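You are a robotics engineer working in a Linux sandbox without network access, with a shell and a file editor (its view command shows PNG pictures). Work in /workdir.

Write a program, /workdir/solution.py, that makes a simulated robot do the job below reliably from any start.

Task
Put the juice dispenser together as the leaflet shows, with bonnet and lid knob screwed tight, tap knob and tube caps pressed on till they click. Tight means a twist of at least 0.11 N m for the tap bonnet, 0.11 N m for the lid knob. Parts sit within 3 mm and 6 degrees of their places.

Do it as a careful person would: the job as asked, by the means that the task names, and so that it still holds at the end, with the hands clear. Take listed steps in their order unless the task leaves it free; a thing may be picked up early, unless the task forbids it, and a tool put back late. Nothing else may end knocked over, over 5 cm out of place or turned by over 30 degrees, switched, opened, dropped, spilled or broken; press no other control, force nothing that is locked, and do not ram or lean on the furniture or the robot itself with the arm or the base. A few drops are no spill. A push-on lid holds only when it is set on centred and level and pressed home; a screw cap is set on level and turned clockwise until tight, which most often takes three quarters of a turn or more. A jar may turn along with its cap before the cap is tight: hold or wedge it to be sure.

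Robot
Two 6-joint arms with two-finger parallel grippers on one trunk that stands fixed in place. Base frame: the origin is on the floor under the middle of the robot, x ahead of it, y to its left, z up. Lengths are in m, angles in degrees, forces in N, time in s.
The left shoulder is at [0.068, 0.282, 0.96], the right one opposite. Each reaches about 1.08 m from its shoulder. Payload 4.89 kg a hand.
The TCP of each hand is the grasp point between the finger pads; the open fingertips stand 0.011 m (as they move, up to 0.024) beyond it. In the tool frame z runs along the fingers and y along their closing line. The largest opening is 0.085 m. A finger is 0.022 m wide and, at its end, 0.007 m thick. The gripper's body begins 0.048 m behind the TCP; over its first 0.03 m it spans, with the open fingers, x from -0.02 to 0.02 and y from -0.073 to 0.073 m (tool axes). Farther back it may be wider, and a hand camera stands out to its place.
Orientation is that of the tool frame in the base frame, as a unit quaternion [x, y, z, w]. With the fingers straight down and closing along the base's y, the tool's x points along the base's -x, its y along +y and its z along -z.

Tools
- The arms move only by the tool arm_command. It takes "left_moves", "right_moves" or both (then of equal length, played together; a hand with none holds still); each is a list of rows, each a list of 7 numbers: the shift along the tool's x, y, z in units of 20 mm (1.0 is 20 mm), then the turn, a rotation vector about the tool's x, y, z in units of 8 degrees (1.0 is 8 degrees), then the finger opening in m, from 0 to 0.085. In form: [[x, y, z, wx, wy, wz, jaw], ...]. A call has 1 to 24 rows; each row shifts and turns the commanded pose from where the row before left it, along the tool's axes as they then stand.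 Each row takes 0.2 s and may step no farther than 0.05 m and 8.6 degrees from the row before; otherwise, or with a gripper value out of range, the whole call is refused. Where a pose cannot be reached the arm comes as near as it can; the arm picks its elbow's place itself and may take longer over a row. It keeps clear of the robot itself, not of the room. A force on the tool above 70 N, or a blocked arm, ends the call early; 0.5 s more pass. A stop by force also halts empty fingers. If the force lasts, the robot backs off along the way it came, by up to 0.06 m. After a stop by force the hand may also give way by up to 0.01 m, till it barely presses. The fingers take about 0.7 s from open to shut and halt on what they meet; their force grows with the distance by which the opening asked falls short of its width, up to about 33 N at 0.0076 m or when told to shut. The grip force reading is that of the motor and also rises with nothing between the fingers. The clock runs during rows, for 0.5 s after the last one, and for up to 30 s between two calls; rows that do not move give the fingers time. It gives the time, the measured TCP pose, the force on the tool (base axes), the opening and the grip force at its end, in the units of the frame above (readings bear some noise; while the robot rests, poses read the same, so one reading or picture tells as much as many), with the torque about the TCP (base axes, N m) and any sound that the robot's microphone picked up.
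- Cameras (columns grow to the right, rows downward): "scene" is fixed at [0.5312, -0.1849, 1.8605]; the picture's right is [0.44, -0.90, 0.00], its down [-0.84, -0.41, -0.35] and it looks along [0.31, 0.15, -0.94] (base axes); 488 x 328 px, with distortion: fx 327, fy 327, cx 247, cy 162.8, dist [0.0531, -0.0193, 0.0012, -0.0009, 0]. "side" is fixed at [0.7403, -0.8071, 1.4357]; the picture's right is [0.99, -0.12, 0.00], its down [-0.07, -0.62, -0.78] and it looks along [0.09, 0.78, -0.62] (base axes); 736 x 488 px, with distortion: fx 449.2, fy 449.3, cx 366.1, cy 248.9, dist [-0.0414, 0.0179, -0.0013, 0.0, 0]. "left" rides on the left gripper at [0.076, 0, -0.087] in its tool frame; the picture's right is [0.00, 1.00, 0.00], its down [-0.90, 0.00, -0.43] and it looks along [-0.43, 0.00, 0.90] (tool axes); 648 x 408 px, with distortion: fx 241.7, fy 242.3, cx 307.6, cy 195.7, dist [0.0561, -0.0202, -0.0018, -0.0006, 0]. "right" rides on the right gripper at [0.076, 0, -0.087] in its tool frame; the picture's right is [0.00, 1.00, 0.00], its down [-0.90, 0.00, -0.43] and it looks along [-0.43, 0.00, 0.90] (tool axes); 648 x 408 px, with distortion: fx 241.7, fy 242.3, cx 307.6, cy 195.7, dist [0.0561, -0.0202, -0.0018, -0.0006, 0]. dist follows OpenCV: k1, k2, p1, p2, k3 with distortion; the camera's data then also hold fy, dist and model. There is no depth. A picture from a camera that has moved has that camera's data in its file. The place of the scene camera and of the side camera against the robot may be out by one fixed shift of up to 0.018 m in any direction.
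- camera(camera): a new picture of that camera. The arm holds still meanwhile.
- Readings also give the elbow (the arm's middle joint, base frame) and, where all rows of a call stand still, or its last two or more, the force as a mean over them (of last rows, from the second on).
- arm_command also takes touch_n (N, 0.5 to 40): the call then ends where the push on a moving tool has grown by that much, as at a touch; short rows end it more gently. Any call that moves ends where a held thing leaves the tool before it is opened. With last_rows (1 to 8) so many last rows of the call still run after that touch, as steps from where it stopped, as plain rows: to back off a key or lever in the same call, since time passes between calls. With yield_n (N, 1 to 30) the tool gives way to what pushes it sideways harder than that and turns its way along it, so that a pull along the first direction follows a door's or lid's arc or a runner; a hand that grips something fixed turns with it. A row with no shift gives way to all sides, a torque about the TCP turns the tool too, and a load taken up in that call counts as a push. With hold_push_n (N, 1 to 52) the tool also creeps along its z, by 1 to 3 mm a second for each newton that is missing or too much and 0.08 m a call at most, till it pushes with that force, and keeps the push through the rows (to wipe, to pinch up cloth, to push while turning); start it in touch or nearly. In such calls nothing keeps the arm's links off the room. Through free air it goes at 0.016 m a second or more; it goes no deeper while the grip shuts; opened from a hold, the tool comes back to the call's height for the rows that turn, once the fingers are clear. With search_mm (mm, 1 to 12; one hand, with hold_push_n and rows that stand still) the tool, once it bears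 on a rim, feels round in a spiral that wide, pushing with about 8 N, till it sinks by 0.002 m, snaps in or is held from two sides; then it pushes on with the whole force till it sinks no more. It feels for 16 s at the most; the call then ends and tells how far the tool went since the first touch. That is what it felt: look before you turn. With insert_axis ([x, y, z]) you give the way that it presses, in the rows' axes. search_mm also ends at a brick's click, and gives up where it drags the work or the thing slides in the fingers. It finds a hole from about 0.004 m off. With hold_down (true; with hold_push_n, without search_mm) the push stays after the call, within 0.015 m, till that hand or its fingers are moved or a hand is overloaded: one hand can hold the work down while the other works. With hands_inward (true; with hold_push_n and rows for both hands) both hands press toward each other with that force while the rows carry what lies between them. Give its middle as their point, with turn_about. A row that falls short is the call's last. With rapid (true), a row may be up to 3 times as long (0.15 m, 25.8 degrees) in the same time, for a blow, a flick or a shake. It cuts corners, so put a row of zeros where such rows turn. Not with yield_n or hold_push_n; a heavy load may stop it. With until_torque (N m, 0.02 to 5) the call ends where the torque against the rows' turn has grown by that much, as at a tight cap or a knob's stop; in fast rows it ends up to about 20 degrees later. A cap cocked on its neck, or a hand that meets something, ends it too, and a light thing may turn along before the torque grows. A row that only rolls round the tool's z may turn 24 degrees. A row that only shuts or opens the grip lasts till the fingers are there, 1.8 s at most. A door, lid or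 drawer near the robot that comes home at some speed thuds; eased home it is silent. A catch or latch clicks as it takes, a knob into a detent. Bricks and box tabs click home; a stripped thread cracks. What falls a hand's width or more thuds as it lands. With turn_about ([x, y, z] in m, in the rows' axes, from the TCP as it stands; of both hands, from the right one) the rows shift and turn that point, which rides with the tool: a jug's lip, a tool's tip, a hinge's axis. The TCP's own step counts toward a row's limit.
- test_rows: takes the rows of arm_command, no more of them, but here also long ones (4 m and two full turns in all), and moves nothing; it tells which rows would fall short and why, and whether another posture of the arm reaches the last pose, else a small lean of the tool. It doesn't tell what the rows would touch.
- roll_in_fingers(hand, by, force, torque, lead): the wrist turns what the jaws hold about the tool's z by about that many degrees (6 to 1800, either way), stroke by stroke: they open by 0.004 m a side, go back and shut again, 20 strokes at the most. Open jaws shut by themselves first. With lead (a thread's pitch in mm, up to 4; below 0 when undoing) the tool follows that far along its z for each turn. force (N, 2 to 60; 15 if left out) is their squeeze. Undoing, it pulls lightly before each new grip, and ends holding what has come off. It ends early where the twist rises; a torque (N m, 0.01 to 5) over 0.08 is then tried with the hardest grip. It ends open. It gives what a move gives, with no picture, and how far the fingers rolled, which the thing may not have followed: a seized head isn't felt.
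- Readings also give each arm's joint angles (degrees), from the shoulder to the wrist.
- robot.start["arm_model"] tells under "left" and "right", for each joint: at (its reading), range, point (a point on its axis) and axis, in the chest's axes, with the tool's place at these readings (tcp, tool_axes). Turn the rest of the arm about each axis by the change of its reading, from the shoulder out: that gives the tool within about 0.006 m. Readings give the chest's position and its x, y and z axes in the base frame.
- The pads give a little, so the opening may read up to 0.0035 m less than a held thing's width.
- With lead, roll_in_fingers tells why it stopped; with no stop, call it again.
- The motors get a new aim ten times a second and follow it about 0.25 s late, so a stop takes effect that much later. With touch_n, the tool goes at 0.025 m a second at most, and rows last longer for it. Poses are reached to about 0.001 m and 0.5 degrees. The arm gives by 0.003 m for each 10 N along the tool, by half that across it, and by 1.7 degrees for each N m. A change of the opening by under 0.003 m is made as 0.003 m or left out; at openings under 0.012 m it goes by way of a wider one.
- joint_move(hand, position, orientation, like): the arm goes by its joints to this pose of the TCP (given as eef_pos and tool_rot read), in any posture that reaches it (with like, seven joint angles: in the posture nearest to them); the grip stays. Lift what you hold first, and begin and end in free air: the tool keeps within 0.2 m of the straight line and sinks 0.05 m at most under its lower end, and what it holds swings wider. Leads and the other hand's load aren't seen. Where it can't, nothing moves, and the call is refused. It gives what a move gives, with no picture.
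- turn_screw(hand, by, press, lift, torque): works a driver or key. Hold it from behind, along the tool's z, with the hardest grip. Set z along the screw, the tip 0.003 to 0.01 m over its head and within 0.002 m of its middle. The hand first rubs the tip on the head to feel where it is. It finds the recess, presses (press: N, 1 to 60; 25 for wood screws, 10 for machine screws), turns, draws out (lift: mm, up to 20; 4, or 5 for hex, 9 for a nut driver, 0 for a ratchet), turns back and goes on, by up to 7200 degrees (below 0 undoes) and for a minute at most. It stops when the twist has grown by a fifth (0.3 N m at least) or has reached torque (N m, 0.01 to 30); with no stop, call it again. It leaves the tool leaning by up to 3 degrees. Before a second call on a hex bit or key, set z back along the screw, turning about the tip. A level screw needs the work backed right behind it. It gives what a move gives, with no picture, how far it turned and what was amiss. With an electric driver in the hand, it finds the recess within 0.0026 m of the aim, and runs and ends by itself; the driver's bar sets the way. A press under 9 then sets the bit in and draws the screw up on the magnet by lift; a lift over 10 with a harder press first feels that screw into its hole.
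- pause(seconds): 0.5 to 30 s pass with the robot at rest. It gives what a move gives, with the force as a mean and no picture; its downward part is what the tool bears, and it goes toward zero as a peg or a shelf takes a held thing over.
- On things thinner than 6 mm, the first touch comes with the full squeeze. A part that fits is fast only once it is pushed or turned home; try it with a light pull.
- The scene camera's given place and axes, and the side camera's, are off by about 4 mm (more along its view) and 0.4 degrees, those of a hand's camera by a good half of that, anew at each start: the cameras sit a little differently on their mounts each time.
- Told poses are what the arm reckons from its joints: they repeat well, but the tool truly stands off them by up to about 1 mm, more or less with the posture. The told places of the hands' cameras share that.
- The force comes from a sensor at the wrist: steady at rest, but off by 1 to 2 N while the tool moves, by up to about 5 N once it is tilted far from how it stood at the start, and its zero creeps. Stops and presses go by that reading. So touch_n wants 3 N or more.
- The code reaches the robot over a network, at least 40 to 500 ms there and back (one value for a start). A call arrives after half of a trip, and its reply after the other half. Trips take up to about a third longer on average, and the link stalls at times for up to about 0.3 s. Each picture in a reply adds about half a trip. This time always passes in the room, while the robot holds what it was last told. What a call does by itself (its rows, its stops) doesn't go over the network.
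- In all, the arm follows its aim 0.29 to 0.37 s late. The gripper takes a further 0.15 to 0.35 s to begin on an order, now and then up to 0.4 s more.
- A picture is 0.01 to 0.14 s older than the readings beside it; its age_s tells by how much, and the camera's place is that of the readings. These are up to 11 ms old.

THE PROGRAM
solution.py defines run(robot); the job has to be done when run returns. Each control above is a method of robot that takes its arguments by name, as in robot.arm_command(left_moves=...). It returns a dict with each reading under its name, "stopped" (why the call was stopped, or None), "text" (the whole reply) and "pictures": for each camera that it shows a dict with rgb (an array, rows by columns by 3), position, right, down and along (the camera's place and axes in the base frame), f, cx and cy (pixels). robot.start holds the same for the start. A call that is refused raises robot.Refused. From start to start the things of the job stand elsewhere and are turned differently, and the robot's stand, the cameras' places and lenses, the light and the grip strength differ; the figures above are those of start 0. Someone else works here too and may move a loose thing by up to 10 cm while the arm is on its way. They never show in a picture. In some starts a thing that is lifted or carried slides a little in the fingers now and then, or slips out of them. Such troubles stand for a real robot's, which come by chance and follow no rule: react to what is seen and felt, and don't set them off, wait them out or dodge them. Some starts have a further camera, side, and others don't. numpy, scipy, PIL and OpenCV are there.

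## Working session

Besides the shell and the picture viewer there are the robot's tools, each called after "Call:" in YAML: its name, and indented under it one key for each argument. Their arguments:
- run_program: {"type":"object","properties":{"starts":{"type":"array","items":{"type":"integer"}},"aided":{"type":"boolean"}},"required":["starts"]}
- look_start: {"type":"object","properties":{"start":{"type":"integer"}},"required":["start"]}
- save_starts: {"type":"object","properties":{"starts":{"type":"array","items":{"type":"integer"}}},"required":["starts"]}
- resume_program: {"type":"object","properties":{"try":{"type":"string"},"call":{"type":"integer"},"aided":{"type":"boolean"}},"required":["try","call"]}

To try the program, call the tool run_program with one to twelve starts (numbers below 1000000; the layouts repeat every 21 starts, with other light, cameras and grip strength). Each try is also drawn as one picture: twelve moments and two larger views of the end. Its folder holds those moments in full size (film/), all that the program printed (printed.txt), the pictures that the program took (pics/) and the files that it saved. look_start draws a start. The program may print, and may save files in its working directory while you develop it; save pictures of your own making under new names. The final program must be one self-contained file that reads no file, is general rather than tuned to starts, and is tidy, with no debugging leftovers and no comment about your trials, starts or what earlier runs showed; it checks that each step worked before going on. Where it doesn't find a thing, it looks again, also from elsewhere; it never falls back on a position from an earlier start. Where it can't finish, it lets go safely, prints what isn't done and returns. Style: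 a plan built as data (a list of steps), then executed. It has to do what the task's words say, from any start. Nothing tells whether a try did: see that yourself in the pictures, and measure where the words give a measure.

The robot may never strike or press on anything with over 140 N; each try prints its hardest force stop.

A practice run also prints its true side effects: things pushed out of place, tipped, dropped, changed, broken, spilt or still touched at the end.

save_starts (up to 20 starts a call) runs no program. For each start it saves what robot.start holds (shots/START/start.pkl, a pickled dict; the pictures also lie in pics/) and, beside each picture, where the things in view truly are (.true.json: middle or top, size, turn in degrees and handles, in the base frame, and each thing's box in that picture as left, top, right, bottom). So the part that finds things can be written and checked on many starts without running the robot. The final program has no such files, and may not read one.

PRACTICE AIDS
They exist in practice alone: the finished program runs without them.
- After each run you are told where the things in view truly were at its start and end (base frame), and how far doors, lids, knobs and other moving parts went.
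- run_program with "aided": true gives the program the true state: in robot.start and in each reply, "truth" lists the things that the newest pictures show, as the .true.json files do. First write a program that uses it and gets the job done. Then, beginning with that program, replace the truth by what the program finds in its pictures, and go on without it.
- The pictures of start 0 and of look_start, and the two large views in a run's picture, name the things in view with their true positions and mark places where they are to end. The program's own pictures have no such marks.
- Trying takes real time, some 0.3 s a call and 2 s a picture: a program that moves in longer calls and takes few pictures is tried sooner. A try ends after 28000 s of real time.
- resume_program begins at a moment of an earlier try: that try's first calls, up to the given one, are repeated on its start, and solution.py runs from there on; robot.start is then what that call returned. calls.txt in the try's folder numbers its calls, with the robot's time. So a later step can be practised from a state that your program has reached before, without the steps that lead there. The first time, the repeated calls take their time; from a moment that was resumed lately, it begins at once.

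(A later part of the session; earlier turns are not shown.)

```bash
cd /workdir && cat src/g_eyes.py; cat src/z_log.py src/y_drop.py src/x_dev.py
```

```text
# ---------------------------------------------------------------- keeping track of things

# Where each hand looks from: x and y in the table's frame (y toward its own side), and its turn.
SURVEY = [(-0.30, 0.42, 0), (-0.30, 0.13, 0), (-0.10, 0.12, 0), (-0.08, 0.22, -70), (-0.08, 0.40, 0), (-0.08, 0.42, 70)]
BIG_PARTS = ["stand", "tank", "lid"]
SMALL_PARTS = ["ice tube", "pan", "grate", "infuser", "ice cap", "infuser cap", "tap knob", "lid knob", "bonnet",
               "plunger"]
# What a fallen part may lie on: the table, the stand's plate, the grate.
FLOORS = (0.0, 0.012, 0.032)
# How far a part may be off where it is thought to be: shifts (mm), tilts and turn.
LOOSE = (8, 8, 0, 0, 0, 6)
JUST_SET = (0.6, 0.6, 5, 6, 6, 0.6)
PLAY = {"stand": (8, 8, 0, 0, 0, 0.1), "pan": (1, 1, 0, 0, 0, 0.5), "tank": (0.3, 0.3, 0, 0, 0, 5),
        "plunger": (0.7, 0.7, 0, 0.5, 0.5, 0), "ice tube": (0.7, 0.7, 0, 1, 1, 0),
        "infuser": (0.7, 0.7, 0, 1, 1, 0), "lid": (1.5, 1.5, 0, 0, 0, 0)}
# How well the pictures have to bear out a part for it to count as found, and for a hunt to end at once.
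FOUND, CERTAIN = 0.42, 0.55


def least_support(name):
    """The clear tank shows only faint edges, also when it is on the stand."""
    return 0.23 if name in ("stand", "tank") else FOUND


class Eyes:
    """Keeps the room's model true to what the cameras show."""

    def __init__(self, robot, room, arms, planner):
        self.robot, self.room, self.arms, self.planner = robot, room, arms, planner
        self.surveys = 0
        self.last_seen = {}
        self.overviews = []

    # ---- the whole table

    def watch(self):
        """Notes from overhead whether a loose thing has left the place where it is thought to be."""
        now = View(self.robot.camera(camera="scene")["pictures"]["scene"])
        for arm in self.arms:
            now.hide(arm.balls([arm.pose], OPEN, bool(arm.load))[0] + (0, 0, 0, 0.03))
        for name, pose in self.room.without(*self.room.hosts).items():
            earlier = [view for view, things in self.overviews if name in things and norm(things[name].p - pose.p) < 0.005]
            likeness = [now.likeness(view, pose @ hull(name)) for view in earlier]
            if max(filter(None, likeness), default=1.0) < 0.45:
                self.room.known = False
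        self.overviews.append((now, dict(self.room.things)))

    def stand_back(self):
        for arm in self.arms:
            arm.park()
        self.watch()

    def sweep(self, arm):
        """Views of the arm's half of the table, from a little elsewhere each time."""
        table, shots = self.room.table, []
        arm.set_jaw(OPEN)
        for x, y, yaw in SURVEY:
            at = table @ (x, y * arm.side, 0.29) + min(self.surveys, 1) * 0.05 * heading(140 * self.surveys)
            across = heading(bearing(at - arm_base(arm.side)) - 90)
            poses = [Pose(at + rise * UP, rot(lean * across) @ tool_rot(table.yaw + yaw * arm.side))
                     for rise in (0, 0.05) for lean in range(0, 50, 4)]
            usable = arm.reaches(poses, 0.015) & (arm.gaps(poses) > 0.025)
            if usable.any() and arm.route(poses[usable.argmax()]):
                arm.travel(poses[usable.argmax()])
                shots.append((arm.picture(), arm.pose))
        if not shots:
            raise Trouble(f"the {arm.name} hand cannot look over the table")
        arm.mount = arm.mount or camera_mount([picture for picture, _ in shots], arm.pose)
        return [View(picture, tool, OPEN, arm.mount) for picture, tool in shots]

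    def survey(self):
        """Looks over the whole table and finds all that is not yet built in; what may be upset, from close by."""
        room, pictures = self.room, self.robot.start["pictures"]
        overviews = [View(pictures["scene"])] + [View(pictures[arm.name], arm.first) for arm in self.arms]
        room.table = room.table or find_table(overviews)
        self.stand_back()
        scene = self.overviews[-1][0]
        if not self.surveys:
            room.table = find_table(overviews + [scene])
        views = [view for arm in self.arms for view in self.sweep(arm)]
        if not self.surveys:
            room.table = find_table(views + overviews + [scene])
            room.things["leaflet"] = find_leaflet(views + [scene], room.table)
        self.surveys += 1
        self.last_seen.update(room.things)
        loose = [name for name in BIG_PARTS + SMALL_PARTS if name not in room.hosts]
        room.things = room.without(*set(loose) - set(room.hosts.values()))
        chart, missing = Chart(views, room, room.table, TABLE_HALF + 0.03, {}), []
        for name in loose:
            finds = [chart.judge(name, self.last_seen[name])] if name in self.last_seen else []
            finds += [chart.standing(name)] if name in BIG_PARTS or not finds else []
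            best = max(finds, key=lambda find: find.merit)
            if best.merit > FOUND and (name in BIG_PARTS or name not in room.upset):
                room.move(name, best.pose)
            else:
                missing.append(name)
        for name in missing:
            chart = Chart(views, room, room.table, TABLE_HALF + 0.03, room.without(name))
            best = chart.standing(name)
            room.move(name, best.pose if best.merit > CERTAIN and name not in room.upset else self.hunt(name, chart))
        room.upset.clear()
        self.overviews = [(scene, dict(room.things))]
        room.known = True

    # ---- a part that has fallen or gone

    def guesses(self, name, chart):
        """Where the part may be, the likeliest first."""
        room = self.room
        seats = [self.planner.seat(name)] if SEATS[name].host in ("stand", *room.hosts) else []
        last = [self.last_seen[name]] if name in self.last_seen else []
        yield from (seat for seat, pose in product(seats, last) if norm(seat.p - pose.p) < 0.03)
        yield from (find.pose for find in chart.lying(name, FLOORS, 14)[:6] if find.merit > FOUND)
        yield from last + seats
        yield from (Pose(room.things["stand"] @ (0.13 * heading(angle))) for angle in range(0, 360, 90))

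    def hunt(self, name, chart):
        """The pose of a part that may lie anywhere and anyhow."""
        finds, tried = [], []
        for guess in self.guesses(name, chart) if name in SEATS else ():
            if all(norm(guess @ middle(name) - other) > 0.06 for other in tried):
                tried.append(guess @ middle(name))
                finds.append(self.inspect(name, guess))
                if finds[-1].merit > CERTAIN and finds[-1].evidence > 50:
                    return finds[-1].pose
        finds = [find for find in finds if find.merit > FOUND]
        if not finds:
            raise Trouble(f"the {name} is not to be seen")
        return max(finds, key=lambda find: find.evidence + chart.judge(name, find.pose).evidence).pose

    def close_views(self, name):
        """Views of a part from close by: one from above and three from the sides."""
        place, others = self.room.things[name] @ middle(name), self.room.without(name)
        turns = [tool_rot(yaw, lean) for yaw in range(0, 360, 30) for lean in (-15, 0, 15, 35)]
        poses = [Pose(place - distance * R[:, 2], R) for distance in (0.07, 0.1, 0.14, 0.2) for R in turns]
        options = []
        for arm in self.arms:
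            free = arm.reaches(poses, 0.015) & (arm.ball_gaps(poses, OPEN).min(1) > 0.015)
            options += [(arm, pose, pose @ CAMERA - place) for pose in compress(poses, free)
                        if unhidden(place[None], pose @ CAMERA, others)[0]]
        eyes = np.reshape([eye for _, _, eye in options], (-1, 3))
        ways, costs, views = eyes / norm(eyes)[:, None], 8 * norm(eyes), []
        for flatness in (-4, 1, 1, 1):
            k = next((k for k in np.argsort(costs + flatness * ways[:, 2])[:6] if options[k][0].route(options[k][1])), None)
            if k is not None:
                arm, pose, _ = options[k]
                arm.travel(pose)
                arm.set_jaw(OPEN)
                views.append(arm.look())
                costs += 6 * np.maximum(ways @ ways[k] - 0.4, 0) ** 2
        return views

    def inspect(self, name, guess):
        """The best find of a part round about a guess, however it lies there."""
        room = self.room
        with room.imagined():
            room.things[name] = guess
            views = self.close_views(name)
        if not views:
            return Find(guess, 0.0, 0.0)
        level = heights(name, guess)[0]
        lowest = level - 0.012 if level > TABLE_Z + 0.1 else TABLE_Z
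        chart = Chart(views, room, Pose((*(guess @ middle(name))[:2], lowest)), (0.1, 0.1), room.without(name), False)
        finds = [chart.judge(name, guess, 3, 3), *chart.lying(name, np.arange(0, level + 0.013 - lowest, 0.006), 24)[:3]]
        sides = [Pose(), end_for_end(name)][:len(rests(name))]
        best = max((chart.judge(name, find.pose @ side, 3, 3) for find in finds for side in sides), key=lambda find: find.evidence)
        return replace(best, pose=settled(name, best.pose))

    # ---- what is before the hand

    def spot(self, view, name, freedom):
        """Finds a part, with all that sits on it, near where it is thought to be. Tells how far off that was."""
        before, support = self.room.things[name], 0.0
        freedom = np.multiply(freedom, (1, 1, 1, 1, 1, turnable(name, before)))
        sights = self.room.sights(name, before, [view])
        if sights:
            pose, support = refit(before, sights, freedom, shift_grid(freedom[:3], max(0.6, freedom[0] / 10)),
                                  turn_grid(freedom[3:], (3, 3, 0.7)))
        if support < least_support(name):
            raise Trouble(f"the {name} is not where it was")
        self.room.move(name, pose)
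        return norm(pose.p - before.p)

    def locate(self, view, name):
        """Finds a loose part, or a built-in one by way of all the parts under it. Tells how far the lowest was off."""
        room = self.room
        if name not in room.hosts:
            return self.spot(view, name, PLAY[name] if name == "stand" and "tank" in room.hosts else LOOSE)
        off = self.locate(view, room.hosts[name])
        room.move(name, upright(*self.planner.seat(name).p, room.things[name].yaw))
        self.spot(view, name, PLAY[name])
        return off

    def spot_load(self, arm, view):
        """Finds the held part between the fingers. Tells how far it has slid, and how far it has tilted."""
        name, view, down = arm.load, view.from_hand(), -UP @ arm.pose.R
        pinch = Pose((0, 0, 0.012))
        sights = [(view, placed(pinch.inv() @ arm.in_hand, seen_outline(name, arm.in_hand, view, {})))]
        slides = np.arange(-2 * MM, standoff(name, Pose()) - 0.025, 0.6 * MM)[:, None] * down
        roll = 12 if name == "tap knob" else 0 if is_round(name) else 2.5
        sway = 2 if roll else 0.3
        pose, support = refit(pinch, sights, (0.3, 0.1, 0.3, sway, sway, 0.1 if is_round(name) else 1),
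                              slides, turn_grid((roll, 24, 0), (max(roll / 5, 0.5), 2, 1)))
        if support < least_support(name):
            raise Trouble(f"the {name} does not sit right in the fingers")
        arm.in_hand = pose @ pinch.inv() @ arm.in_hand
        self.room.things[name] = arm.pose @ arm.in_hand
        return (pose.p - pinch.p) @ down, norm(rotvec(pose.R))

    def seated(self, name, screwed=False):
        """Whether a part was last seen in its seat. If so, it counts as built in from now on."""
        room, seat = self.room, SEATS[name]
        pose, home = room.things[name], self.planner.seat(name)
        off, proud = home.inv() @ pose, heights(name, pose)[1] - heights(name, home)[1]
        room.hosts.pop(name, None)
        if (norm(off.p[:2]) < 4 * MM and off.tilt < 12 and (is_round(name) or abs(wrap(off.yaw, 180)) < 6)
                and proud < (4.5 if screwed else seat.loose + min(8, 0.7 * seat.entry)) * MM):
            room.things[name] = upright(*home.p, pose.yaw).raised(np.clip(off.p[2], 0, (not screwed) * seat.loose * MM))
            room.hosts[name] = seat.host
        return name in room.hosts

    def check_seat(self, arm, name, screwed=False):
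        """Makes sure that a part sits in its seat. Tells where it is."""
        view = arm.look()
        self.locate(view, "tank" if "tank" in self.room.hosts else "stand")
        self.room.hosts.pop(name, None)
        self.spot(view, name, JUST_SET)
        place = self.room.things[name] @ middle(name)
        if not self.seated(name, screwed):
            raise Trouble(f"the {name} does not sit in its place")
        return place


import time, builtins, traceback
_T = {}; _RAW = {}; _LOG = open("log.txt", "w"); _SNAP = []; _N = [0, 0, 0.0]
def _log(*a): print("[%d p%d %.0f]" % tuple(_N), *a, file=_LOG, flush=True)
def _upd(o):
    for t in o.get("truth", []): _RAW[TRUE_NAMES.get(t["name"])] = t
    _T.update(true_poses(o.get("truth", [])))
def _err(n, P):
    if n not in _T: return "at %s tilt %.1f" % (P.p.round(4), P.tilt)
    t = _RAW[n]; c = P @ ({"stand": .0435, "tank": .0325}.get(n, 0), 0, {"lid knob": .0145}.get(n, middle(n)[2]))
    return "err %s%s tilt %.1f/%s" % (((c - t["centre"]) / MM).round(1), "" if is_round(n) else " yaw %.1f" % wrap(P.yaw - _T[n].yaw, 180), P.tilt, t["tilt"])
_HOOK = []
class _Bot:
    def __init__(s, r): s.r = r; s.start = r.start; s.Refused = r.Refused; _upd(r.start)
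    def __getattr__(s, k):
        def f(**kw):
            if _N[2] > _LIMIT: raise RuntimeError("too long")
            for h in _HOOK: kw = h(s.r, k, kw)
            t0 = time.time(); o = getattr(s.r, k)(**kw); _upd(o); _N[0] += 1; _N[1] += k == "camera"; _N[2] = o.get("clock", _N[2]); _TM[k == "camera"] += time.time() - t0
            if k == "camera":
                p = dict(o["pictures"][kw["camera"]]); p["rgb"] = cv2.imencode(".jpg", p["rgb"], [cv2.IMWRITE_JPEG_QUALITY, 99, cv2.IMWRITE_JPEG_SAMPLING_FACTOR, cv2.IMWRITE_JPEG_SAMPLING_FACTOR_444])[1]
                a = {a.name: a for a in _JOB[0].arms}.get(kw["camera"]); R = _JOB[0].room
                _SNAP.append(dict(cam=kw["camera"], pic=p, truth=list(_RAW.values()), tool=a and (a.pose.p, a.pose.R), width=a and a.width, tag=str(_JOB[0].todo[0]),
                    things={n: (P.p, P.R) for n, P in R.things.items()}, hosts=dict(R.hosts), table=R.table and (R.table.p, R.table.R), load=a and a.load, mount=a and a.mount and (a.mount.p, a.mount.R),
                    arms=[(b.pose.p, b.pose.R) for b in _JOB[0].arms], by=[f.name for f in traceback.extract_stack()[-7:-1]]))
            for l in o["text"].split("\n"):
                if l.startswith("heard") or "short" in l and not l.startswith("truth"): _log("    TEXT", l[:200])
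            if o.get("stopped") and "as much as was asked" not in o["stopped"] and "torque grew" not in o["stopped"]: _log("    STOP", o["stopped"][:80])
            return o
        return f
_JOB = []; _TM = [0, 0]; _LIMIT = 3000
def _wrap(cls, name, say):
    f = getattr(cls, name)
    def g(s, *a, **k):
        try: r = f(s, *a, **k)
        except Trouble as e:
            if not getattr(e, "seen", 0):
                e.seen = 1; n = _JOB[0].todo and _JOB[0].todo[0].part; t = n and _RAW.get(n)
                _log("TROUBLE in", name, e, "support %.2f" % _SUP[0], t and (t["centre"], t["tilt"]))
            raise
        m = say(s, r, *a)
        if m: _log(m)
        return r
    setattr(cls, name, g)
_SUP = [0]; _fo = refit
def refit(*a):
    r = _fo(*a); _SUP[0] = r[1]; return r
def _rel(n):
    if n not in _T or n not in SEATS: return ""
    h = SEATS[n].host; Q = _T[h].inv() @ _T[n]
    return "true off %s yaw %.0f tilt %s" % ((Q.p / MM - SEATS[n].at).round(1), 0 if is_round(n) else wrap(Q.yaw, 180), _RAW[n]["tilt"])
_PECK = []; _LIKE = []
_wrap(Job, "__init__", lambda s, r, *a: _JOB.append(s))
_wrap(Eyes, "spot", lambda s, r, v, n, *a: "    spot %s %.2f moved %.1f %s" % (n, _SUP[0], r / MM, _err(n, s.room.things[n])))
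_wrap(Eyes, "spot_load", lambda s, r, a, v: "    load %s %.2f slide %.1f turn %.1f %s" % (a.load, _SUP[0], r[0] / MM, r[1], _err(a.load, s.room.things[a.load])))
_wrap(Job, "pick", lambda s, r, n, c: "  picked %s %s lean %.0f cost %.0f goal %s %.0f" % (n, c.arm.name, c.put.lean, c.cost, c.goal.p.round(3), c.goal.tilt))
_wrap(Eyes, "survey", lambda s, r, *a: "SURVEY " + "; ".join("%s %s" % (n, _err(n, P)) for n, P in s.room.things.items() if n != "leaflet" and n in _T and norm(P.p - _T[n].p) > .003))
_wrap(Chart, "standing", lambda s, r, n: "    standing %s %.2f %s" % (n, r.merit, _err(n, r.pose)) if r.merit < 0.58 or s.known else None)
_wrap(Chart, "lying", lambda s, r, n, *a: "    lying %s: %s" % (n, " | ".join("m%.2f e%.0f %s" % (f.merit, f.evidence, _err(n, f.pose)) for f in r[:3])))
_wrap(Eyes, "inspect", lambda s, r, n, g: "  INSPECT %s at %s: m%.2f e%.0f %s" % (n, g.p.round(3), r.merit, r.evidence, _err(n, r.pose)))
_wrap(View, "likeness", lambda s, r, *a: r is not None and _LIKE.append((a[1].mean(0).round(2).tobytes(), r)))
def _like(s):
    d = {}
    for k, r in _LIKE: d[k] = max(d.get(k, -1), r)
    del _LIKE[:]; names = {(P @ hull(n)).mean(0).round(2).tobytes(): n for n, P in s.room.things.items()}
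    return "    watch %s%d %s" % ("" if s.room.known else "UNKNOWN ", len(d), ["%s %.2f" % (names.get(k), r) for k, r in sorted(d.items(), key=lambda x: x[1])[:2]])
_wrap(Eyes, "watch", lambda s, r: _like(s))
_wrap(Arm, "feel", lambda s, r, g, f, *a: _PECK.append("%.1f%s" % ((s.pose.p - g.p)[2] / MM, "!" * r)) if f == 3 and a[0] != .0015 else None)
_wrap(Job, "insert", lambda s, r, a, o: "  PECKS %s %s %d %s" % (a.load, r, len(_PECK) - r, " ".join(_PECK.pop(0) for _ in list(_PECK))))
_seated = Eyes.seated
def _seated2(s, n, *a):
    P, H = s.room.things[n], s.planner.seat(n); r = _seated(s, n, *a)
    if norm(P.p - H.p) < .05: _log("    seat", n, r, ((H.inv() @ P).p / MM).round(1), "tilt %.1f proud %.1f" % (P.tilt, (heights(n, P)[1] - heights(n, H)[1]) / MM))
    return r
Eyes.seated = _seated2
for _a in ("clear_hands", "take", "put_down", "set_aside", "do"): _wrap(Job, _a, lambda *a: None)
_wrap(Planner, "site", lambda s, r, st: "  site %s %s" % ((r[0][-1].p - r[0][0].p).round(2), r[1]))
_wrap(Arm, "send", lambda s, r, rows: "      f %s tq %.2f z %.4f %s" % (s.force.round(1), s.torque[2], s.pose.p[2], r and r[:20]) if s.jaw == 0 and _JOB[0].todo and not s.load and (norm(s.force) > 2.5 or r) else None)
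for _a in ("position", "place", "screw", "press", "centre"): _wrap(Job, _a, lambda s, r, st: "DONE %s %s" % (st, _rel(st.part)))
_persist = Job.persist
def _skipping(s, st, attempts, action):
    if not _T or isinstance(st, str): return _persist(s, st, attempts, action)
    if _persist(s, st, 4, action): return True
    _log("SKIPPED", st, _RAW[st.part])
    if st.part in ("stand", "tank"): return False
    if st.action == "place":
        gone = [st.part] + [n for n in SEATS if SEATS[n].host == st.part]
        s.todo[1:] = [x for x in s.todo if x.part not in gone]; (SMALL_PARTS if st.part in SMALL_PARTS else BIG_PARTS).remove(st.part); s.room.things[st.part] = _T[st.part]
    return True
Job.persist = _skipping
_run = run
def run(robot):
    t = time.time()
    try: _run(_Bot(robot))
    except Exception: _log("CRASH", traceback.format_exc())
    for n in SEATS:
        if _T: _log("END", n, _rel(n))
    _log("FINISHED", len(_JOB[0].todo), "left; real %.0f s" % (time.time() - t), np.round(_TM))
    pickle.dump(_SNAP, open("snap.pkl", "wb"))
# practice only: open the fingers during some carries to rehearse the recovery
_LIMIT = 5500; _DROPS = {}
def _dropper(r, k, kw):
    if not _JOB or k != "arm_command": return kw
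    if not _DROPS:
        rng = np.random.default_rng(int(abs(_JOB[0].arms[0].first.p[0]) * 1e6) + int(r.start["pictures"]["scene"]["f"] * 10))
        _DROPS.update({n: int(rng.integers(1, 14)) for n in rng.choice([n for n in SEATS if n != "tank"], 3, replace=False)}, x=0)
    for a in _JOB[0].arms:
        rows = kw.get(a.name + "_moves")
        if rows and a.load in _DROPS and len(rows) > 7 and "touch_n" not in kw:
            j = min(_DROPS.pop(a.load), int(len(rows) * 0.55)); _log("FORCED", a.load, j, len(rows))
            w = a.width + 0.012
            kw[a.name + "_moves"] = rows[:j] + [[*x[:6], w] for x in rows[j:j + 2]] + [[0] * 6 + [w]] * 3 + [[0] * 7] * 3
    return kw
_HOOK.append(_dropper)
import pickle
np.set_printoptions(precision=4, suppress=True, linewidth=200)
TRUE_NAMES = {"juice dispenser stand": "stand", "drip pan": "pan", "drip grate": "grate", "juice tank": "tank", "tap plunger": "plunger",
    "ice tube": "ice tube", "fruit infuser": "infuser", "tank lid": "lid", "tap bonnet": "bonnet", "tap knob": "tap knob",
    "ice tube cap": "ice cap", "fruit infuser cap": "infuser cap", "lid knob": "lid knob", "juice dispenser leaflet": "leaflet"}
def true_poses(truth):
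    out = {}
    for t in truth:
        n = TRUE_NAMES.get(t["name"])
        if n is None: continue
        yaw = t["yaw"] - 90
        P = upright(*t["centre"][:2], t["foot_top_z"][0], yaw)
        if n == "stand": P = P @ Pose((-0.0435, 0, 0))
        if n == "tank": P = P @ Pose((-0.0325, 0, 0))
        if n == "leaflet":
            P = upright(*t["centre"][:2], 0.75, t["yaw"] + 90) @ Pose((-0.085, 0, 0), rot((0, -56, 0)))
        P.true_tilt = t["tilt"]
        out[n] = P
    return out
```

```bash
cd /workdir && cat src/c_vision.py src/c_wfind.py
```

```text
# ---------------------------------------------------------------- pictures

# Straight stretches of the open hand's outline as its camera sees them (tool frame, mm; mirrored in y).
HAND_OUTLINE = np.array([
    [(-10.2, 42.39, 6.05), (-9.45, 41.96, -25.44)], [(6.97, 42.31, 10.21), (-4.01, 41.66, 8.74)],
    [(10.33, 48.49, 8.54), (10.85, 43.19, 7.7)], [(8.5, 54.77, -10.58), (8.94, 54.5, -21.56)],
    [(9.71, 66.33, -35.83), (8.58, 61.38, -32.87)], [(13.7, 71.47, -46.45), (13.67, 71.95, -42.85)],
    [(18.02, 30.29, -48.12), (18.0, 24.22, -55.21)], [(11.77, 4.05, -49.98), (12.63, 10.2, -49.53)],
    [(11.51, 2.39, -50.64), (13.79, -2.22, -52.54)]])


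def hand_shadow(opening):
    """The border of what the left half of the hand hides from its camera (tool frame)."""
    w, tip = opening / 2 / MM, tip_reach(opening) / MM
    return np.array([(13, 72, -72), (11, w + 34, tip - 49), (10, w + 23, tip - 45), (9, w + 14, tip - 20),
                     (11.5, w + 8, tip - 8), (11.5, w + 8, tip), (11.5, w - 0.5, tip), (-11, w - 0.5, tip),
                     (-11, w - 1, tip - 38), (-12, max(w - 5, 0), tip - 47), (22, min(w, 18), -50), (22, 0, -50),
                     (0, 0, -85), (0, 72, -85)]) * MM


class View:
    """A picture with its camera. A hand's picture comes with the hand's pose and opening, and with
    the correction of the camera's told place on it."""

    def __init__(self, picture, tool=None, opening=OPEN, mount=Pose()):
        told = Pose(picture["position"], np.array([picture[k] for k in ("right", "down", "along")], float).T)
        self.pose, self.tool, self.opening = told @ mount, tool, opening
        self.focal = np.array([picture["f"], picture.get("fy", picture["f"])])
        self.centre = np.array([picture["cx"], picture["cy"]])
        self.dist = np.array(picture.get("dist", np.zeros(5)), float)
        self.rgb = cv2.GaussianBlur(np.asarray(picture["rgb"], np.float32)[:, :, :3], (0, 0), 0.6)
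        self.clear = np.zeros(self.rgb.shape[:2], np.uint8)
        self.clear[3:-3, 3:-3] = 1
        for sign in (-1, 1) if tool else ():
            cv2.fillPoly(self.clear, [self.project(tool @ (hand_shadow(opening) * (1, sign, 1))).astype(np.int32)], 0)

    @cached_property
    def grain(self):
        grain = edge_grain(self.rgb, 0.05)
        return cv2.GaussianBlur(grain, (0, 0), 0.6) - 0.7 * cv2.GaussianBlur(grain, (0, 0), 2.5)

    @cached_property
    def level(self):
        return np.log(np.median(self.rgb[::4, ::4], (0, 1)) + 10).mean()

    def from_hand(self):
        """The same view in the hand's frame."""
        view = copy(self)
        view.pose, view.tool = self.tool.inv() @ self.pose, Pose()
        return view

    def project(self, points):
        """Pixels of points in the base frame; far outside the picture for what is not before the lens."""
        local = (points - self.pose.p) @ self.pose.R
        depth = np.maximum(local[..., 2], 1e-3)
        x, y = local[..., 0] / depth, local[..., 1] / depth
        r2 = np.minimum(x * x + y * y, 3.0)
        k1, k2, p1, p2, k3 = self.dist
        radial = 1 + r2 * (k1 + r2 * (k2 + r2 * k3))
        xy = np.stack([x * radial + 2 * p1 * x * y + p2 * (r2 + 2 * x * x),
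                       y * radial + p1 * (r2 + 2 * y * y) + 2 * p2 * x * y], -1)
        return np.clip(xy * self.focal + self.centre, -2000, 2000)

    def sample(self, image, pixels, how=cv2.INTER_LINEAR):
        grid = pixels.astype(np.float32).reshape(-1, pixels.shape[-2], 2)
        return cv2.remap(image, grid, None, how).reshape(pixels.shape[:-1] + image.shape[2:])

    def sees(self, pixels):
        return self.sample(self.clear, pixels, cv2.INTER_NEAREST) > 0

    def hide(self, balls):
        """Leaves out what these balls (x, y, z, radius) cover."""
        radii = self.focal[0] * balls[:, 3] / ((balls[:, :3] - self.pose.p) @ self.pose.R[:, 2])
        for pixel, radius in zip(self.project(balls[:, :3]), radii):
            cv2.circle(self.clear, pixel.astype(int).tolist(), int(np.clip(radius, 0, 1000)), 0, -1)

    def likeness(self, other, points):
        """How much the edges round these points are as in another view of that camera. None if they are hidden."""
        patch = np.zeros_like(self.clear)
        cv2.fillConvexPoly(patch, cv2.convexHull(self.project(points).astype(np.int32)), 1)
        patch = cv2.dilate(patch, np.ones((9, 9)))
        shown = patch & self.clear & other.clear > 0
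        a, b = self.grain[shown].ravel(), other.grain[shown].ravel()
        return float(a @ b / norm(a) / norm(b)) if shown.sum() > 0.6 * patch.sum() else None

    def trace(self, outline):
        """Pixels and unit normals of outline points (x, y, z and a tangent)."""
        pixels = self.project(outline[:, :3])
        along = self.project(outline[:, :3] + 1e-4 * outline[:, 3:]) - pixels
        return pixels, along[:, ::-1] * (-1, 1) / np.maximum(norm(along), 1e-9)[:, None]

    def edges(self, pixels, normals, spread):
        """For each pixel: how far along its normal the likeliest edge lies, and how clear that edge is (0 to 1)."""
        steps = np.arange(-3 * spread - 1, 3 * spread + 1.01, 0.25)
        across = pixels[:, None] + steps[:, None] * normals[:, None]
        along = normals[:, None, ::-1] * (-1, 1)
        colours = np.mean([self.sample(self.rgb, across + k * along, cv2.INTER_CUBIC) for k in (-1.2, 0, 1.2)], 0)
        slope = norm(colours[:, 4:] - colours[:, :-4]) / (colours.mean((1, 2)) + 25)[:, None]
        before, here, after, steps = slope[:, :-2], slope[:, 1:-1], slope[:, 2:], steps[3:-3]
        merit = (here >= before) * (here > after) * np.sqrt(here) * np.exp(-0.5 * (steps / spread) ** 2)
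        best = np.arange(len(pixels)), merit.argmax(1)
        before, here, after = before[best], here[best], after[best]
        offset = steps[best[1]] + np.clip(0.125 * (before - after) / np.minimum(before - 2 * here + after, -1e-9), -1, 1)
        return offset, (merit[best] > 0) * here ** 2 / (here ** 2 + 0.07 ** 2)


def edge_grain(rgb, faint):
    """For each pixel: the direction across its edge as (cos 2a, sin 2a), shorter where the edge is faint."""
    dx, dy = (cv2.Sobel(rgb, cv2.CV_32F, *order, scale=0.125) for order in ((1, 0), (0, 1)))
    xx, yy, xy = (dx * dx).sum(2), (dy * dy).sum(2), (dx * dy).sum(2)
    floor = (faint * (cv2.blur(rgb.mean(2), (7, 7)) + 25)) ** 2
    return np.stack([xx - yy, 2 * xy], -1) / (xx + yy + floor)[..., None]


def doubled(directions):
    x, y = directions[..., 0], directions[..., 1]
    return np.stack([x * x - y * y, 2 * x * y], -1)


def placed(pose, outline):
    return np.c_[pose @ outline[:, :3], outline[:, 3:] @ pose.R.T]


def whole_outline(name, pose, eye):
    outline = np.vstack([solid.outline(pose.inv() @ eye) for solid in SHAPES[name]])
    return outline * (MM, MM, MM, 1, 1, 1)


def unhidden(points, eye, things):
    """Which points no thing ({name: pose}) hides from the eye."""
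    way = (eye - points) / norm(eye - points)[:, None]
    steps = np.r_[1:30:1.5, 30:300:4] * MM
    rays = points[:, None] + way[:, None] * steps[steps < norm(eye - points).min(), None]
    clear = np.ones(len(points), bool)
    for name, pose in things.items():
        near = norm(rays - pose.p) < extent(name)
        if name != "leaflet" and near.any():
            local = pose.inv() @ rays[near]
            near[near] = np.min([solid.distance(local) for solid in SHAPES[name] if solid.opaque], 0) < -0.3 * MM
            clear &= ~near.any(1)
    return clear


def seen_outline(name, pose, view, others):
    """The points of a part's outline that the view shows, in the part's frame."""
    outline = whole_outline(name, pose, view.pose.p)
    points = pose @ outline[:, :3]
    shown = view.sees(view.project(points))
    if view.tool:
        shown |= (np.abs(view.tool.inv() @ points) < (0.03, view.opening / 2 - MM, 0.03)).all(1)
    if shown.any():
        shown[shown] = unhidden(points[shown], view.pose.p, {**others, name: pose})
    return outline[shown]


def nudged(pose, change):
    return Pose(pose.p + change[:3] * MM, rot(change[3:]) @ pose.R)


def fit_outline(pose, sights, freedom, spreads=(2.0, 1.4, 1.0, 0.8, 0.7)):
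    """Moves a pose till its outlines, as (view, outline) pairs, lie on edges in the pictures.

    `freedom` tells how far it may shift (mm) and turn about the base's axes. Gives the pose and
    how well the pictures bear it out (0 to 1).
    """
    change, support = np.zeros(6), []
    for spread in spreads:
        stiffness = np.diag(1 / (np.square(freedom) + 1e-8))
        pull, now, support = -stiffness @ change, nudged(pose, change), []
        for view, outline in sights:
            world = placed(now, outline)
            pixels, normals = view.trace(world)
            offset, clearness = view.edges(pixels, normals, spread)
            moved = view.project(world[:, :3] + 0.1 * MM * np.eye(3)[:, None]) - pixels
            shift = 10 * (moved * normals).sum(2).T
            slopes = np.c_[shift, np.radians(np.cross((world[:, :3] - now.p) / MM, shift))]
            weight = clearness / (1 + (offset / (0.6 * spread)) ** 2)
            stiffness += slopes.T @ (slopes * weight[:, None])
            pull += slopes.T @ (weight * offset)
            support.append(clearness * np.exp(-0.5 * (offset / 0.9) ** 2))
        change += np.linalg.solve(stiffness, pull)
    return nudged(pose, change), float(np.concatenate(support).mean())


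def shift_grid(reach, step):
    """Shifts out to `reach` (x, y, z), all in mm."""
    return np.array(list(product(*[np.arange(-(r // step), r // step + 1) * step for r in reach]))) * MM


def turn_grid(reach, steps):
    """Rotation vectors out to `reach` (x, y, z), in these steps."""
    return list(product(*[np.arange(-(r // step), r // step + 1) * step for r, step in zip(reach, steps)]))


def best_match(pose, sights, shifts, turns=((0, 0, 0),)):
    """Of these shifts and turns of a pose, the one whose outlines follow the pictures' edges best."""
    poses = [Pose(pose.p, rot(turn) @ pose.R) for turn in turns]
    scores = np.zeros((len(poses), len(shifts)))
    for (k, turned), (view, outline) in product(enumerate(poses), sights):
        world = placed(turned, outline)
        for some in np.array_split(world, 1 + len(world) * len(shifts) // 200000):
            grain = view.sample(view.grain, view.project(some[:, :3] + shifts[:, None]))
            scores[k] += np.einsum("ijk,jk->i", grain, doubled(view.trace(some)[1]))
    k, j = np.unravel_index(scores.argmax(), scores.shape)
    return poses[k].shifted(shifts[j])


def refit(pose, sights, freedom, shifts, turns):
    """Fits a pose from where it is or, if that is clearly better, from the best of these shifts and turns."""
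    near, far = (fit_outline(guess, sights, freedom, (1.4, 1.0, 0.8, 0.7))
                 for guess in (pose, best_match(pose, sights, shifts, turns)))
    return far if far[1] > near[1] + 0.08 else near


def camera_mount(pictures, tool):
    """How a hand's camera sits off its told place, judged by where the open hand shows in its pictures.

    `tool` is the hand's pose at the last of them.
    """
    view = View({**pictures[-1], "rgb": np.mean([picture["rgb"] for picture in pictures], 0)})
    stretches = np.vstack([HAND_OUTLINE, HAND_OUTLINE * (1, -1, 1)]) * MM
    outline = np.array([[*point, *(b - a) / norm(b - a)] for a, b in stretches for point in np.linspace(a, b, 8)])
    sights = [(view, placed(view.pose.inv() @ tool, outline))]
    pose = best_match(view.pose, sights, shift_grid((5, 5, 10), 0.7) @ view.pose.R.T)
    return fit_outline(pose, sights, (5, 5, 5, 0.35, 0.35, 0.35))[0].inv() @ view.pose


def yellowness(view, points):
    """How yellow the view shows the points, and which of them it shows."""
    pixels = view.project(points)
    return np.log(view.sample(view.rgb, pixels) + 25) @ (0.5, 0.5, -1), view.sees(pixels)


def level_grid(half, cell):
    return np.stack(np.meshgrid(*[np.arange(-h, h, cell) for h in half], [0], indexing="ij"), -1)[:, :, 0]


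def find_table(views):
    """The table top's pose: where, before the robot, its outline has wood inside and none outside."""
    cell, size = 0.01, 80
    grid = level_grid((0.25 + size * cell, 0.45 + size * cell), cell) + (0.9, 0, TABLE_Z)
    slope = np.zeros(grid.shape[:2] + (2,), np.float32)
    for view in views:
        yellow, seen = yellowness(view, grid)
        rise = np.stack(np.gradient(cv2.GaussianBlur(yellow, (0, 0), 1.0)), -1)
        slope += np.tanh(rise / 0.08) * cv2.erode(np.uint8(seen), np.ones((7, 7)))[..., None]
    found = []
    for yaw in range(-30, 31):
        stamp = np.zeros((2 * size + 1, 2 * size + 1, 2), np.float32)
        corners = TABLE_HALF * [(1, 1), (-1, 1), (-1, -1), (1, -1)] @ rot(yaw * UP)[:2, :2].T
        for a, b in zip(corners, np.roll(corners, -1, 0)):
            i, j = np.round(np.linspace(a, b, round(norm(b - a) / cell)) / cell).astype(int).T + size
            np.add.at(stamp, (i, j), (b - a)[::-1] * (-1, 1) / norm(b - a))
        _, score, _, (j, i) = cv2.minMaxLoc(cv2.matchTemplate(slope, stamp, cv2.TM_CCORR))
        found.append((score, *grid[i + size, j + size], yaw))
    return upright(*max(found)[1:])


def find_leaflet(views, table):
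    """The leaflet's pose: where no view shows wood on its board, while wood shows before and beside it."""
    cell, rest = 0.01, Pose((0, 0, 0.005), rot((0, -56, 0)))
    grid = table @ level_grid(TABLE_HALF, cell)
    across = np.linspace(-0.23, 0.23, 24)
    yaws = np.arange(-44, 45, 2)
    scores = np.zeros((len(yaws), *grid.shape[:2]))
    usual = [np.percentile(yellow[seen], 60) for yellow, seen in (yellowness(view, grid) for view in views)]
    for up in (-0.02, 0.02, 0.06, 0.12, 0.18, 0.24):
        row = rest @ np.c_[0 * across + up, across, 0 * across]
        yellow, seen = np.array([yellowness(view, grid + max(row[0, 2], 0) * UP) for view in views]).swapaxes(0, 1)
        wood = (seen * (yellow > np.reshape(usual, (-1, 1, 1)) - 0.2)).sum(0) / (seen.sum(0) + 0.1)
        weights = np.where(np.abs(across) > SHAPES["leaflet"][0].half[1] * MM, 1, -np.sign(up))
        for score, yaw in zip(scores, yaws):
            stamp = np.zeros((61, 61))
            np.add.at(stamp, tuple(np.round(row @ rot(yaw * UP)[:2].T / cell).astype(int).T + 30), weights)
            score += cv2.filter2D(wood, -1, stamp, borderType=cv2.BORDER_CONSTANT)
    has_room = (np.abs(table.inv() @ grid)[..., :2] < TABLE_HALF - 0.14).all(-1)
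    k, i, j = np.unravel_index(np.where(has_room, scores, -np.inf).argmax(), scores.shape)
    return upright(*grid[i, j], table.yaw + yaws[k]) @ rest


# ---------------------------------------------------------------- finding things

# For each part, the lowest and highest (red - green, blue - green, brightness) of its top, in logarithms.
TINTS = {
    "tap knob": ((0.5, -0.5, -0.8), (1.6, 0.1, 0.6)),
    "ice cap": ((-1.2, 0.2, -0.8), (-0.25, 0.9, 0.7)),
    "infuser cap": ((-1.1, -1.4, -0.8), (-0.3, -0.45, 0.6)),
    "lid knob": ((-0.45, -0.5, -3.0), (0.25, 0.25, -0.4)),
    "ice tube": ((-0.45, -0.9, -3.5), (0.5, 0.2, -1.1)),
    "infuser": ((-0.1, -0.45, -0.8), (0.15, 0.1, 0.4)),
    "pan": ((-0.12, -0.15, -0.6), (0.08, 0.15, 0.4)),
    "bonnet": ((-0.1, -0.27, -0.4), (0.1, 0.1, 1.2)),
    "plunger": ((-0.08, -0.2, 0.2), (0.1, 0.1, 1.2)),
    "lid": ((-0.2, -0.3, -0.7), (0.08, 0.1, 1.0)),
}
CELL, BORDER = 0.002, 100


def tint_match(name, pose, views, others):
    """How well the part's colour suits it (0 to 1)."""
    if name not in TINTS or name == "ice tube" and pose.tilt > 30:
        return 1.0
    solid = max(SHAPES[name], key=lambda s: s.r + s.half[0])
    height = solid.z1 - (solid.z1 - solid.z0) * pose.tilt / 180
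    spots = pose @ (solid.rim(height, 0.45 * (solid.r + solid.half[0]))[:, :3] * MM)
    tints = []
    for view in views:
        pixels = view.project(spots)
        shown = view.sees(pixels) & unhidden(spots, view.pose.p, others)
        if shown.mean() > 0.5:
            red, green, blue = np.log(np.median(view.sample(view.rgb, pixels)[shown], 0) + 10)
            tints.append((red - green, blue - green, (red + green + blue) / 3 - view.level))
    if not tints:
        return 0.5
    tint = np.median(tints, 0)
    leeway = (0.08, 0.12, 0.25 if pose.tilt < 3 else 0.6)
    return float(np.exp(-0.5 * norm((tint - np.clip(tint, *TINTS[name])) / leeway) ** 2))


def level_outline(name, pose):
    """What shows from straight above of a part's more or less level edges."""
    eye = 0.6 * UP
    outline = placed(pose, whole_outline(name, pose, eye))
    return outline[(np.abs(outline[:, 5]) < 0.6) & unhidden(outline[:, :3], eye, {name: pose})]


def propped(name, rest, most):
    """A rest, and the same tilted by up to that angle as if propped on something."""
    half = np.abs((hull(name) - middle(name)) @ rest.R.T).max(0)
    about_y, about_x = (np.linspace(-most, most, 1 + 2 * round(np.radians(most) * h / 0.007)) for h in half[:2])
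    about_y, about_x = about_y * (len(about_y) > 1), about_x * (len(about_x) > 1 and not is_round(name))
    turns = {(abs(x), abs(y) if rest.tilt % 180 < 1 else y, 0) for x in about_x for y in about_y}
    return [resting(name, rot(turn) @ rest.R) for turn in sorted(turns)]


def settled(name, pose):
    """The pose lying plainly on the table if it is near that. A round part's y axis is made level."""
    centre = pose @ middle(name)
    if is_round(name):
        R = rot(bearing(pose.R[:, 2]) * UP) @ rot((0, pose.tilt, 0))
        pose = Pose(centre - R @ middle(name), R)
    for rest, half_turn in product(rests(name), (0, 180)):
        turn = Pose(R=pose.R @ rot(half_turn * UP) @ rest.R.T)
        plain = upright(*centre[:2], TABLE_Z, turn.yaw) @ rest
        if turn.tilt < 12 and heights(name, pose)[1] < heights(name, plain)[1] + 0.006:
            return plain
    return pose


@dataclass
class Find:
    """A pose of a part, how well the pictures bear it out (0 to 1), and how much speaks for it in all."""
    pose: Pose
    merit: float
    evidence: float


class Chart:
    """Edges that several views agree on, in level planes over a patch of the table.

    What the `known` things ({name: pose}) cover is left out. Colours count only in views from `overhead`.
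    """

    def __init__(self, views, room, frame, half, known, overhead=True):
        self.views, self.room, self.frame, self.known, self.overhead = views, room, frame, known, overhead
        self.axes = [np.arange(-h, h, CELL) for h in half]
        self.shape = len(self.axes[1]), len(self.axes[0])
        self.planes = {}

    @cached_property
    def covers(self):
        """For each view and pixel: how high the tallest known thing is that shows there."""
        covers = [np.zeros(view.clear.shape, np.float32) for view in self.views]
        bodies = [pose @ (np.vstack([solid.rim(solid.z0), solid.rim(solid.z1)])[:, :3] * MM)
                  for name, pose in self.known.items() for solid in SHAPES[name] if solid.opaque]
        for body, (view, cover) in product(sorted(bodies, key=lambda b: b[:, 2].max()), zip(self.views, covers)):
            cv2.fillConvexPoly(cover, cv2.convexHull(view.project(body).astype(np.int32)), body[:, 2].max())
        return [cv2.dilate(cover, np.ones((3, 3))) for cover in covers]

    def plane(self, level):
        if level not in self.planes:
            grid = self.frame @ np.stack(np.meshgrid(*self.axes, [level * 2 * CELL]), -1)[:, :, 0]
            total, weights = 0.0, 0.15
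            for view, cover in zip(self.views, self.covers):
                pixels = view.project(grid)
                shown = view.sees(pixels) & (view.sample(cover, pixels, cv2.INTER_NEAREST) < grid[..., 2] + 0.006)
                steep = np.maximum((view.pose.p[2] - grid[..., 2]) / norm(grid - view.pose.p), 0) ** 3
                weight = (steep * cv2.erode(shown.astype(np.uint8), np.ones((3, 3))))[..., None]
                total, weights = total + weight * edge_grain(view.sample(view.rgb, pixels), 0.04), weights + weight
            self.planes[level] = [np.pad(np.float32(total / weights)[..., k], BORDER) for k in (0, 1)]
        return self.planes[level]

    def response(self, outline, corner=(0, 0), shape=None):
        """How well an outline (chart's axes) is borne out with its origin at each cell, or at those of a window."""
        height, width = shape or self.shape
        score = np.zeros((height, width), np.float32)
        cells = np.round(outline[:, :3] / CELL / (1, 1, 2)).astype(int) + (corner[1] + BORDER, corner[0] + BORDER, 0)
        for (column, row, level), weights in zip(cells, -doubled(outline[:, 3:]) / len(outline)):
            for plane, weight in zip(self.plane(level), weights):
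                cv2.scaleAdd(plane[row:row + height, column:column + width], weight, score, score)
        return score

    def peaks(self, outlines):
        """The cells over the table where one of the outlines fits, the best first: (cell, place, which outline)."""
        best, which = np.full(self.shape, -1.0, np.float32), np.zeros(self.shape, int)
        for k, outline in enumerate(outlines):
            score = self.response(outline)
            which[score > best] = k
            best = np.maximum(best, score)
        cells = np.argwhere(best == cv2.dilate(best, np.ones((9, 9))))
        for row, column in cells[np.argsort(-best[tuple(cells.T)])[:300]]:
            place = self.frame @ Pose((self.axes[0][column], self.axes[1][row], 0))
            if self.room.holds(place.p):
                yield (row, column), place, which[row, column]

    def candidates(self, name, ways):
        """Free poses of a part that lies in one of these ways, turned anyhow, the likeliest first."""
        options = []
        for way in ways:
            outline = level_outline(name, way)
            circles = np.abs((outline[:, :2] * outline[:, 3:5]).sum(1)) < 1e-6
            if circles.mean() > 0.2 and way.tilt % 180 < 1:
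                options.append((way, outline[circles]))
                continue
            for yaw in np.linspace(0, 360, int(norm(outline[:, :2]).max() / MM * 1.3), endpoint=False):
                turn = upright(0, 0, 0, yaw)
                options.append((turn @ way, placed(turn, outline[::1 + len(outline) // 60])))
        for cell, place, k in self.peaks([outline for _, outline in options]):
            pose = options[k][0]
            if name in ("stand", "tank"):
                pose = max((upright(0, 0, 0, yaw) for yaw in np.arange(0, 360, 1.5)),
                           key=lambda turn: self.response(placed(turn, outline[~circles]), cell, (1, 1)))
            if self.frame.p[2] > TABLE_Z + 0.1 or self.room.fits(name, place @ pose):
                yield place @ pose

    def nearest_views(self, pose):
        views = [view for view in self.views if view.sees(view.project(pose.p[None]))[0]]
        return sorted(views, key=lambda view: norm(view.pose.p - pose.p))[:4]

    def tint(self, name, pose, others):
        return tint_match(name, pose, self.nearest_views(pose), others) if self.overhead else 1.0

    def judge(self, name, pose, rise=0.0, tilt=0.0):
        """Fits a pose to the views nearest to it, letting it rise (mm) and tilt by about that much."""
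        sights = self.room.sights(name, pose, self.nearest_views(pose))
        if not sights:
            return Find(pose, 0.0, 0.0)
        pose, support = fit_outline(pose, sights, (4, 4, rise, tilt, tilt, 4 * turnable(name, pose)))
        shown = max(len(outline) / len(whole_outline(name, pose, view.pose.p)) for view, outline in sights)
        merit = support * min(1.0, 2.5 * shown) * (0.3 + 0.7 * self.tint(name, pose, self.room.without(name)))
        return Find(pose, merit, (merit - 0.3) * sum(len(outline) for _, outline in sights))

    def standing(self, name):
        """The best find of a part that stands upright on the table."""
        poses = list(islice(self.candidates(name, [Pose()]), 8))
        if name in self.room.hosts.values():
            last = self.room.things[name]
            sights = self.room.sights(name, last, self.nearest_views(last))
            poses.append(best_match(last, sights, shift_grid((110, 110, 0), 2.5)))
        return max((self.judge(name, pose) for pose in poses or [self.frame]), key=lambda find: find.merit)

    def lying(self, name, floors, tilt):
        """Finds of a part that lies anyhow on one of these floors, the best first."""
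        finds = []
        for rest, floor in product(rests(name), floors):
            ways = [way.raised(floor) for way in propped(name, rest, tilt)]
            poses = (pose for pose in self.candidates(name, ways) if self.tint(name, pose, {}) > 0.1)
            finds += [self.judge(name, pose, 2, 3) for pose in islice(poses, 4)]
        finds = [find for find in finds if heights(name, find.pose)[0] > TABLE_Z - 0.005]
        return sorted(finds, key=lambda find: -find.evidence)
```

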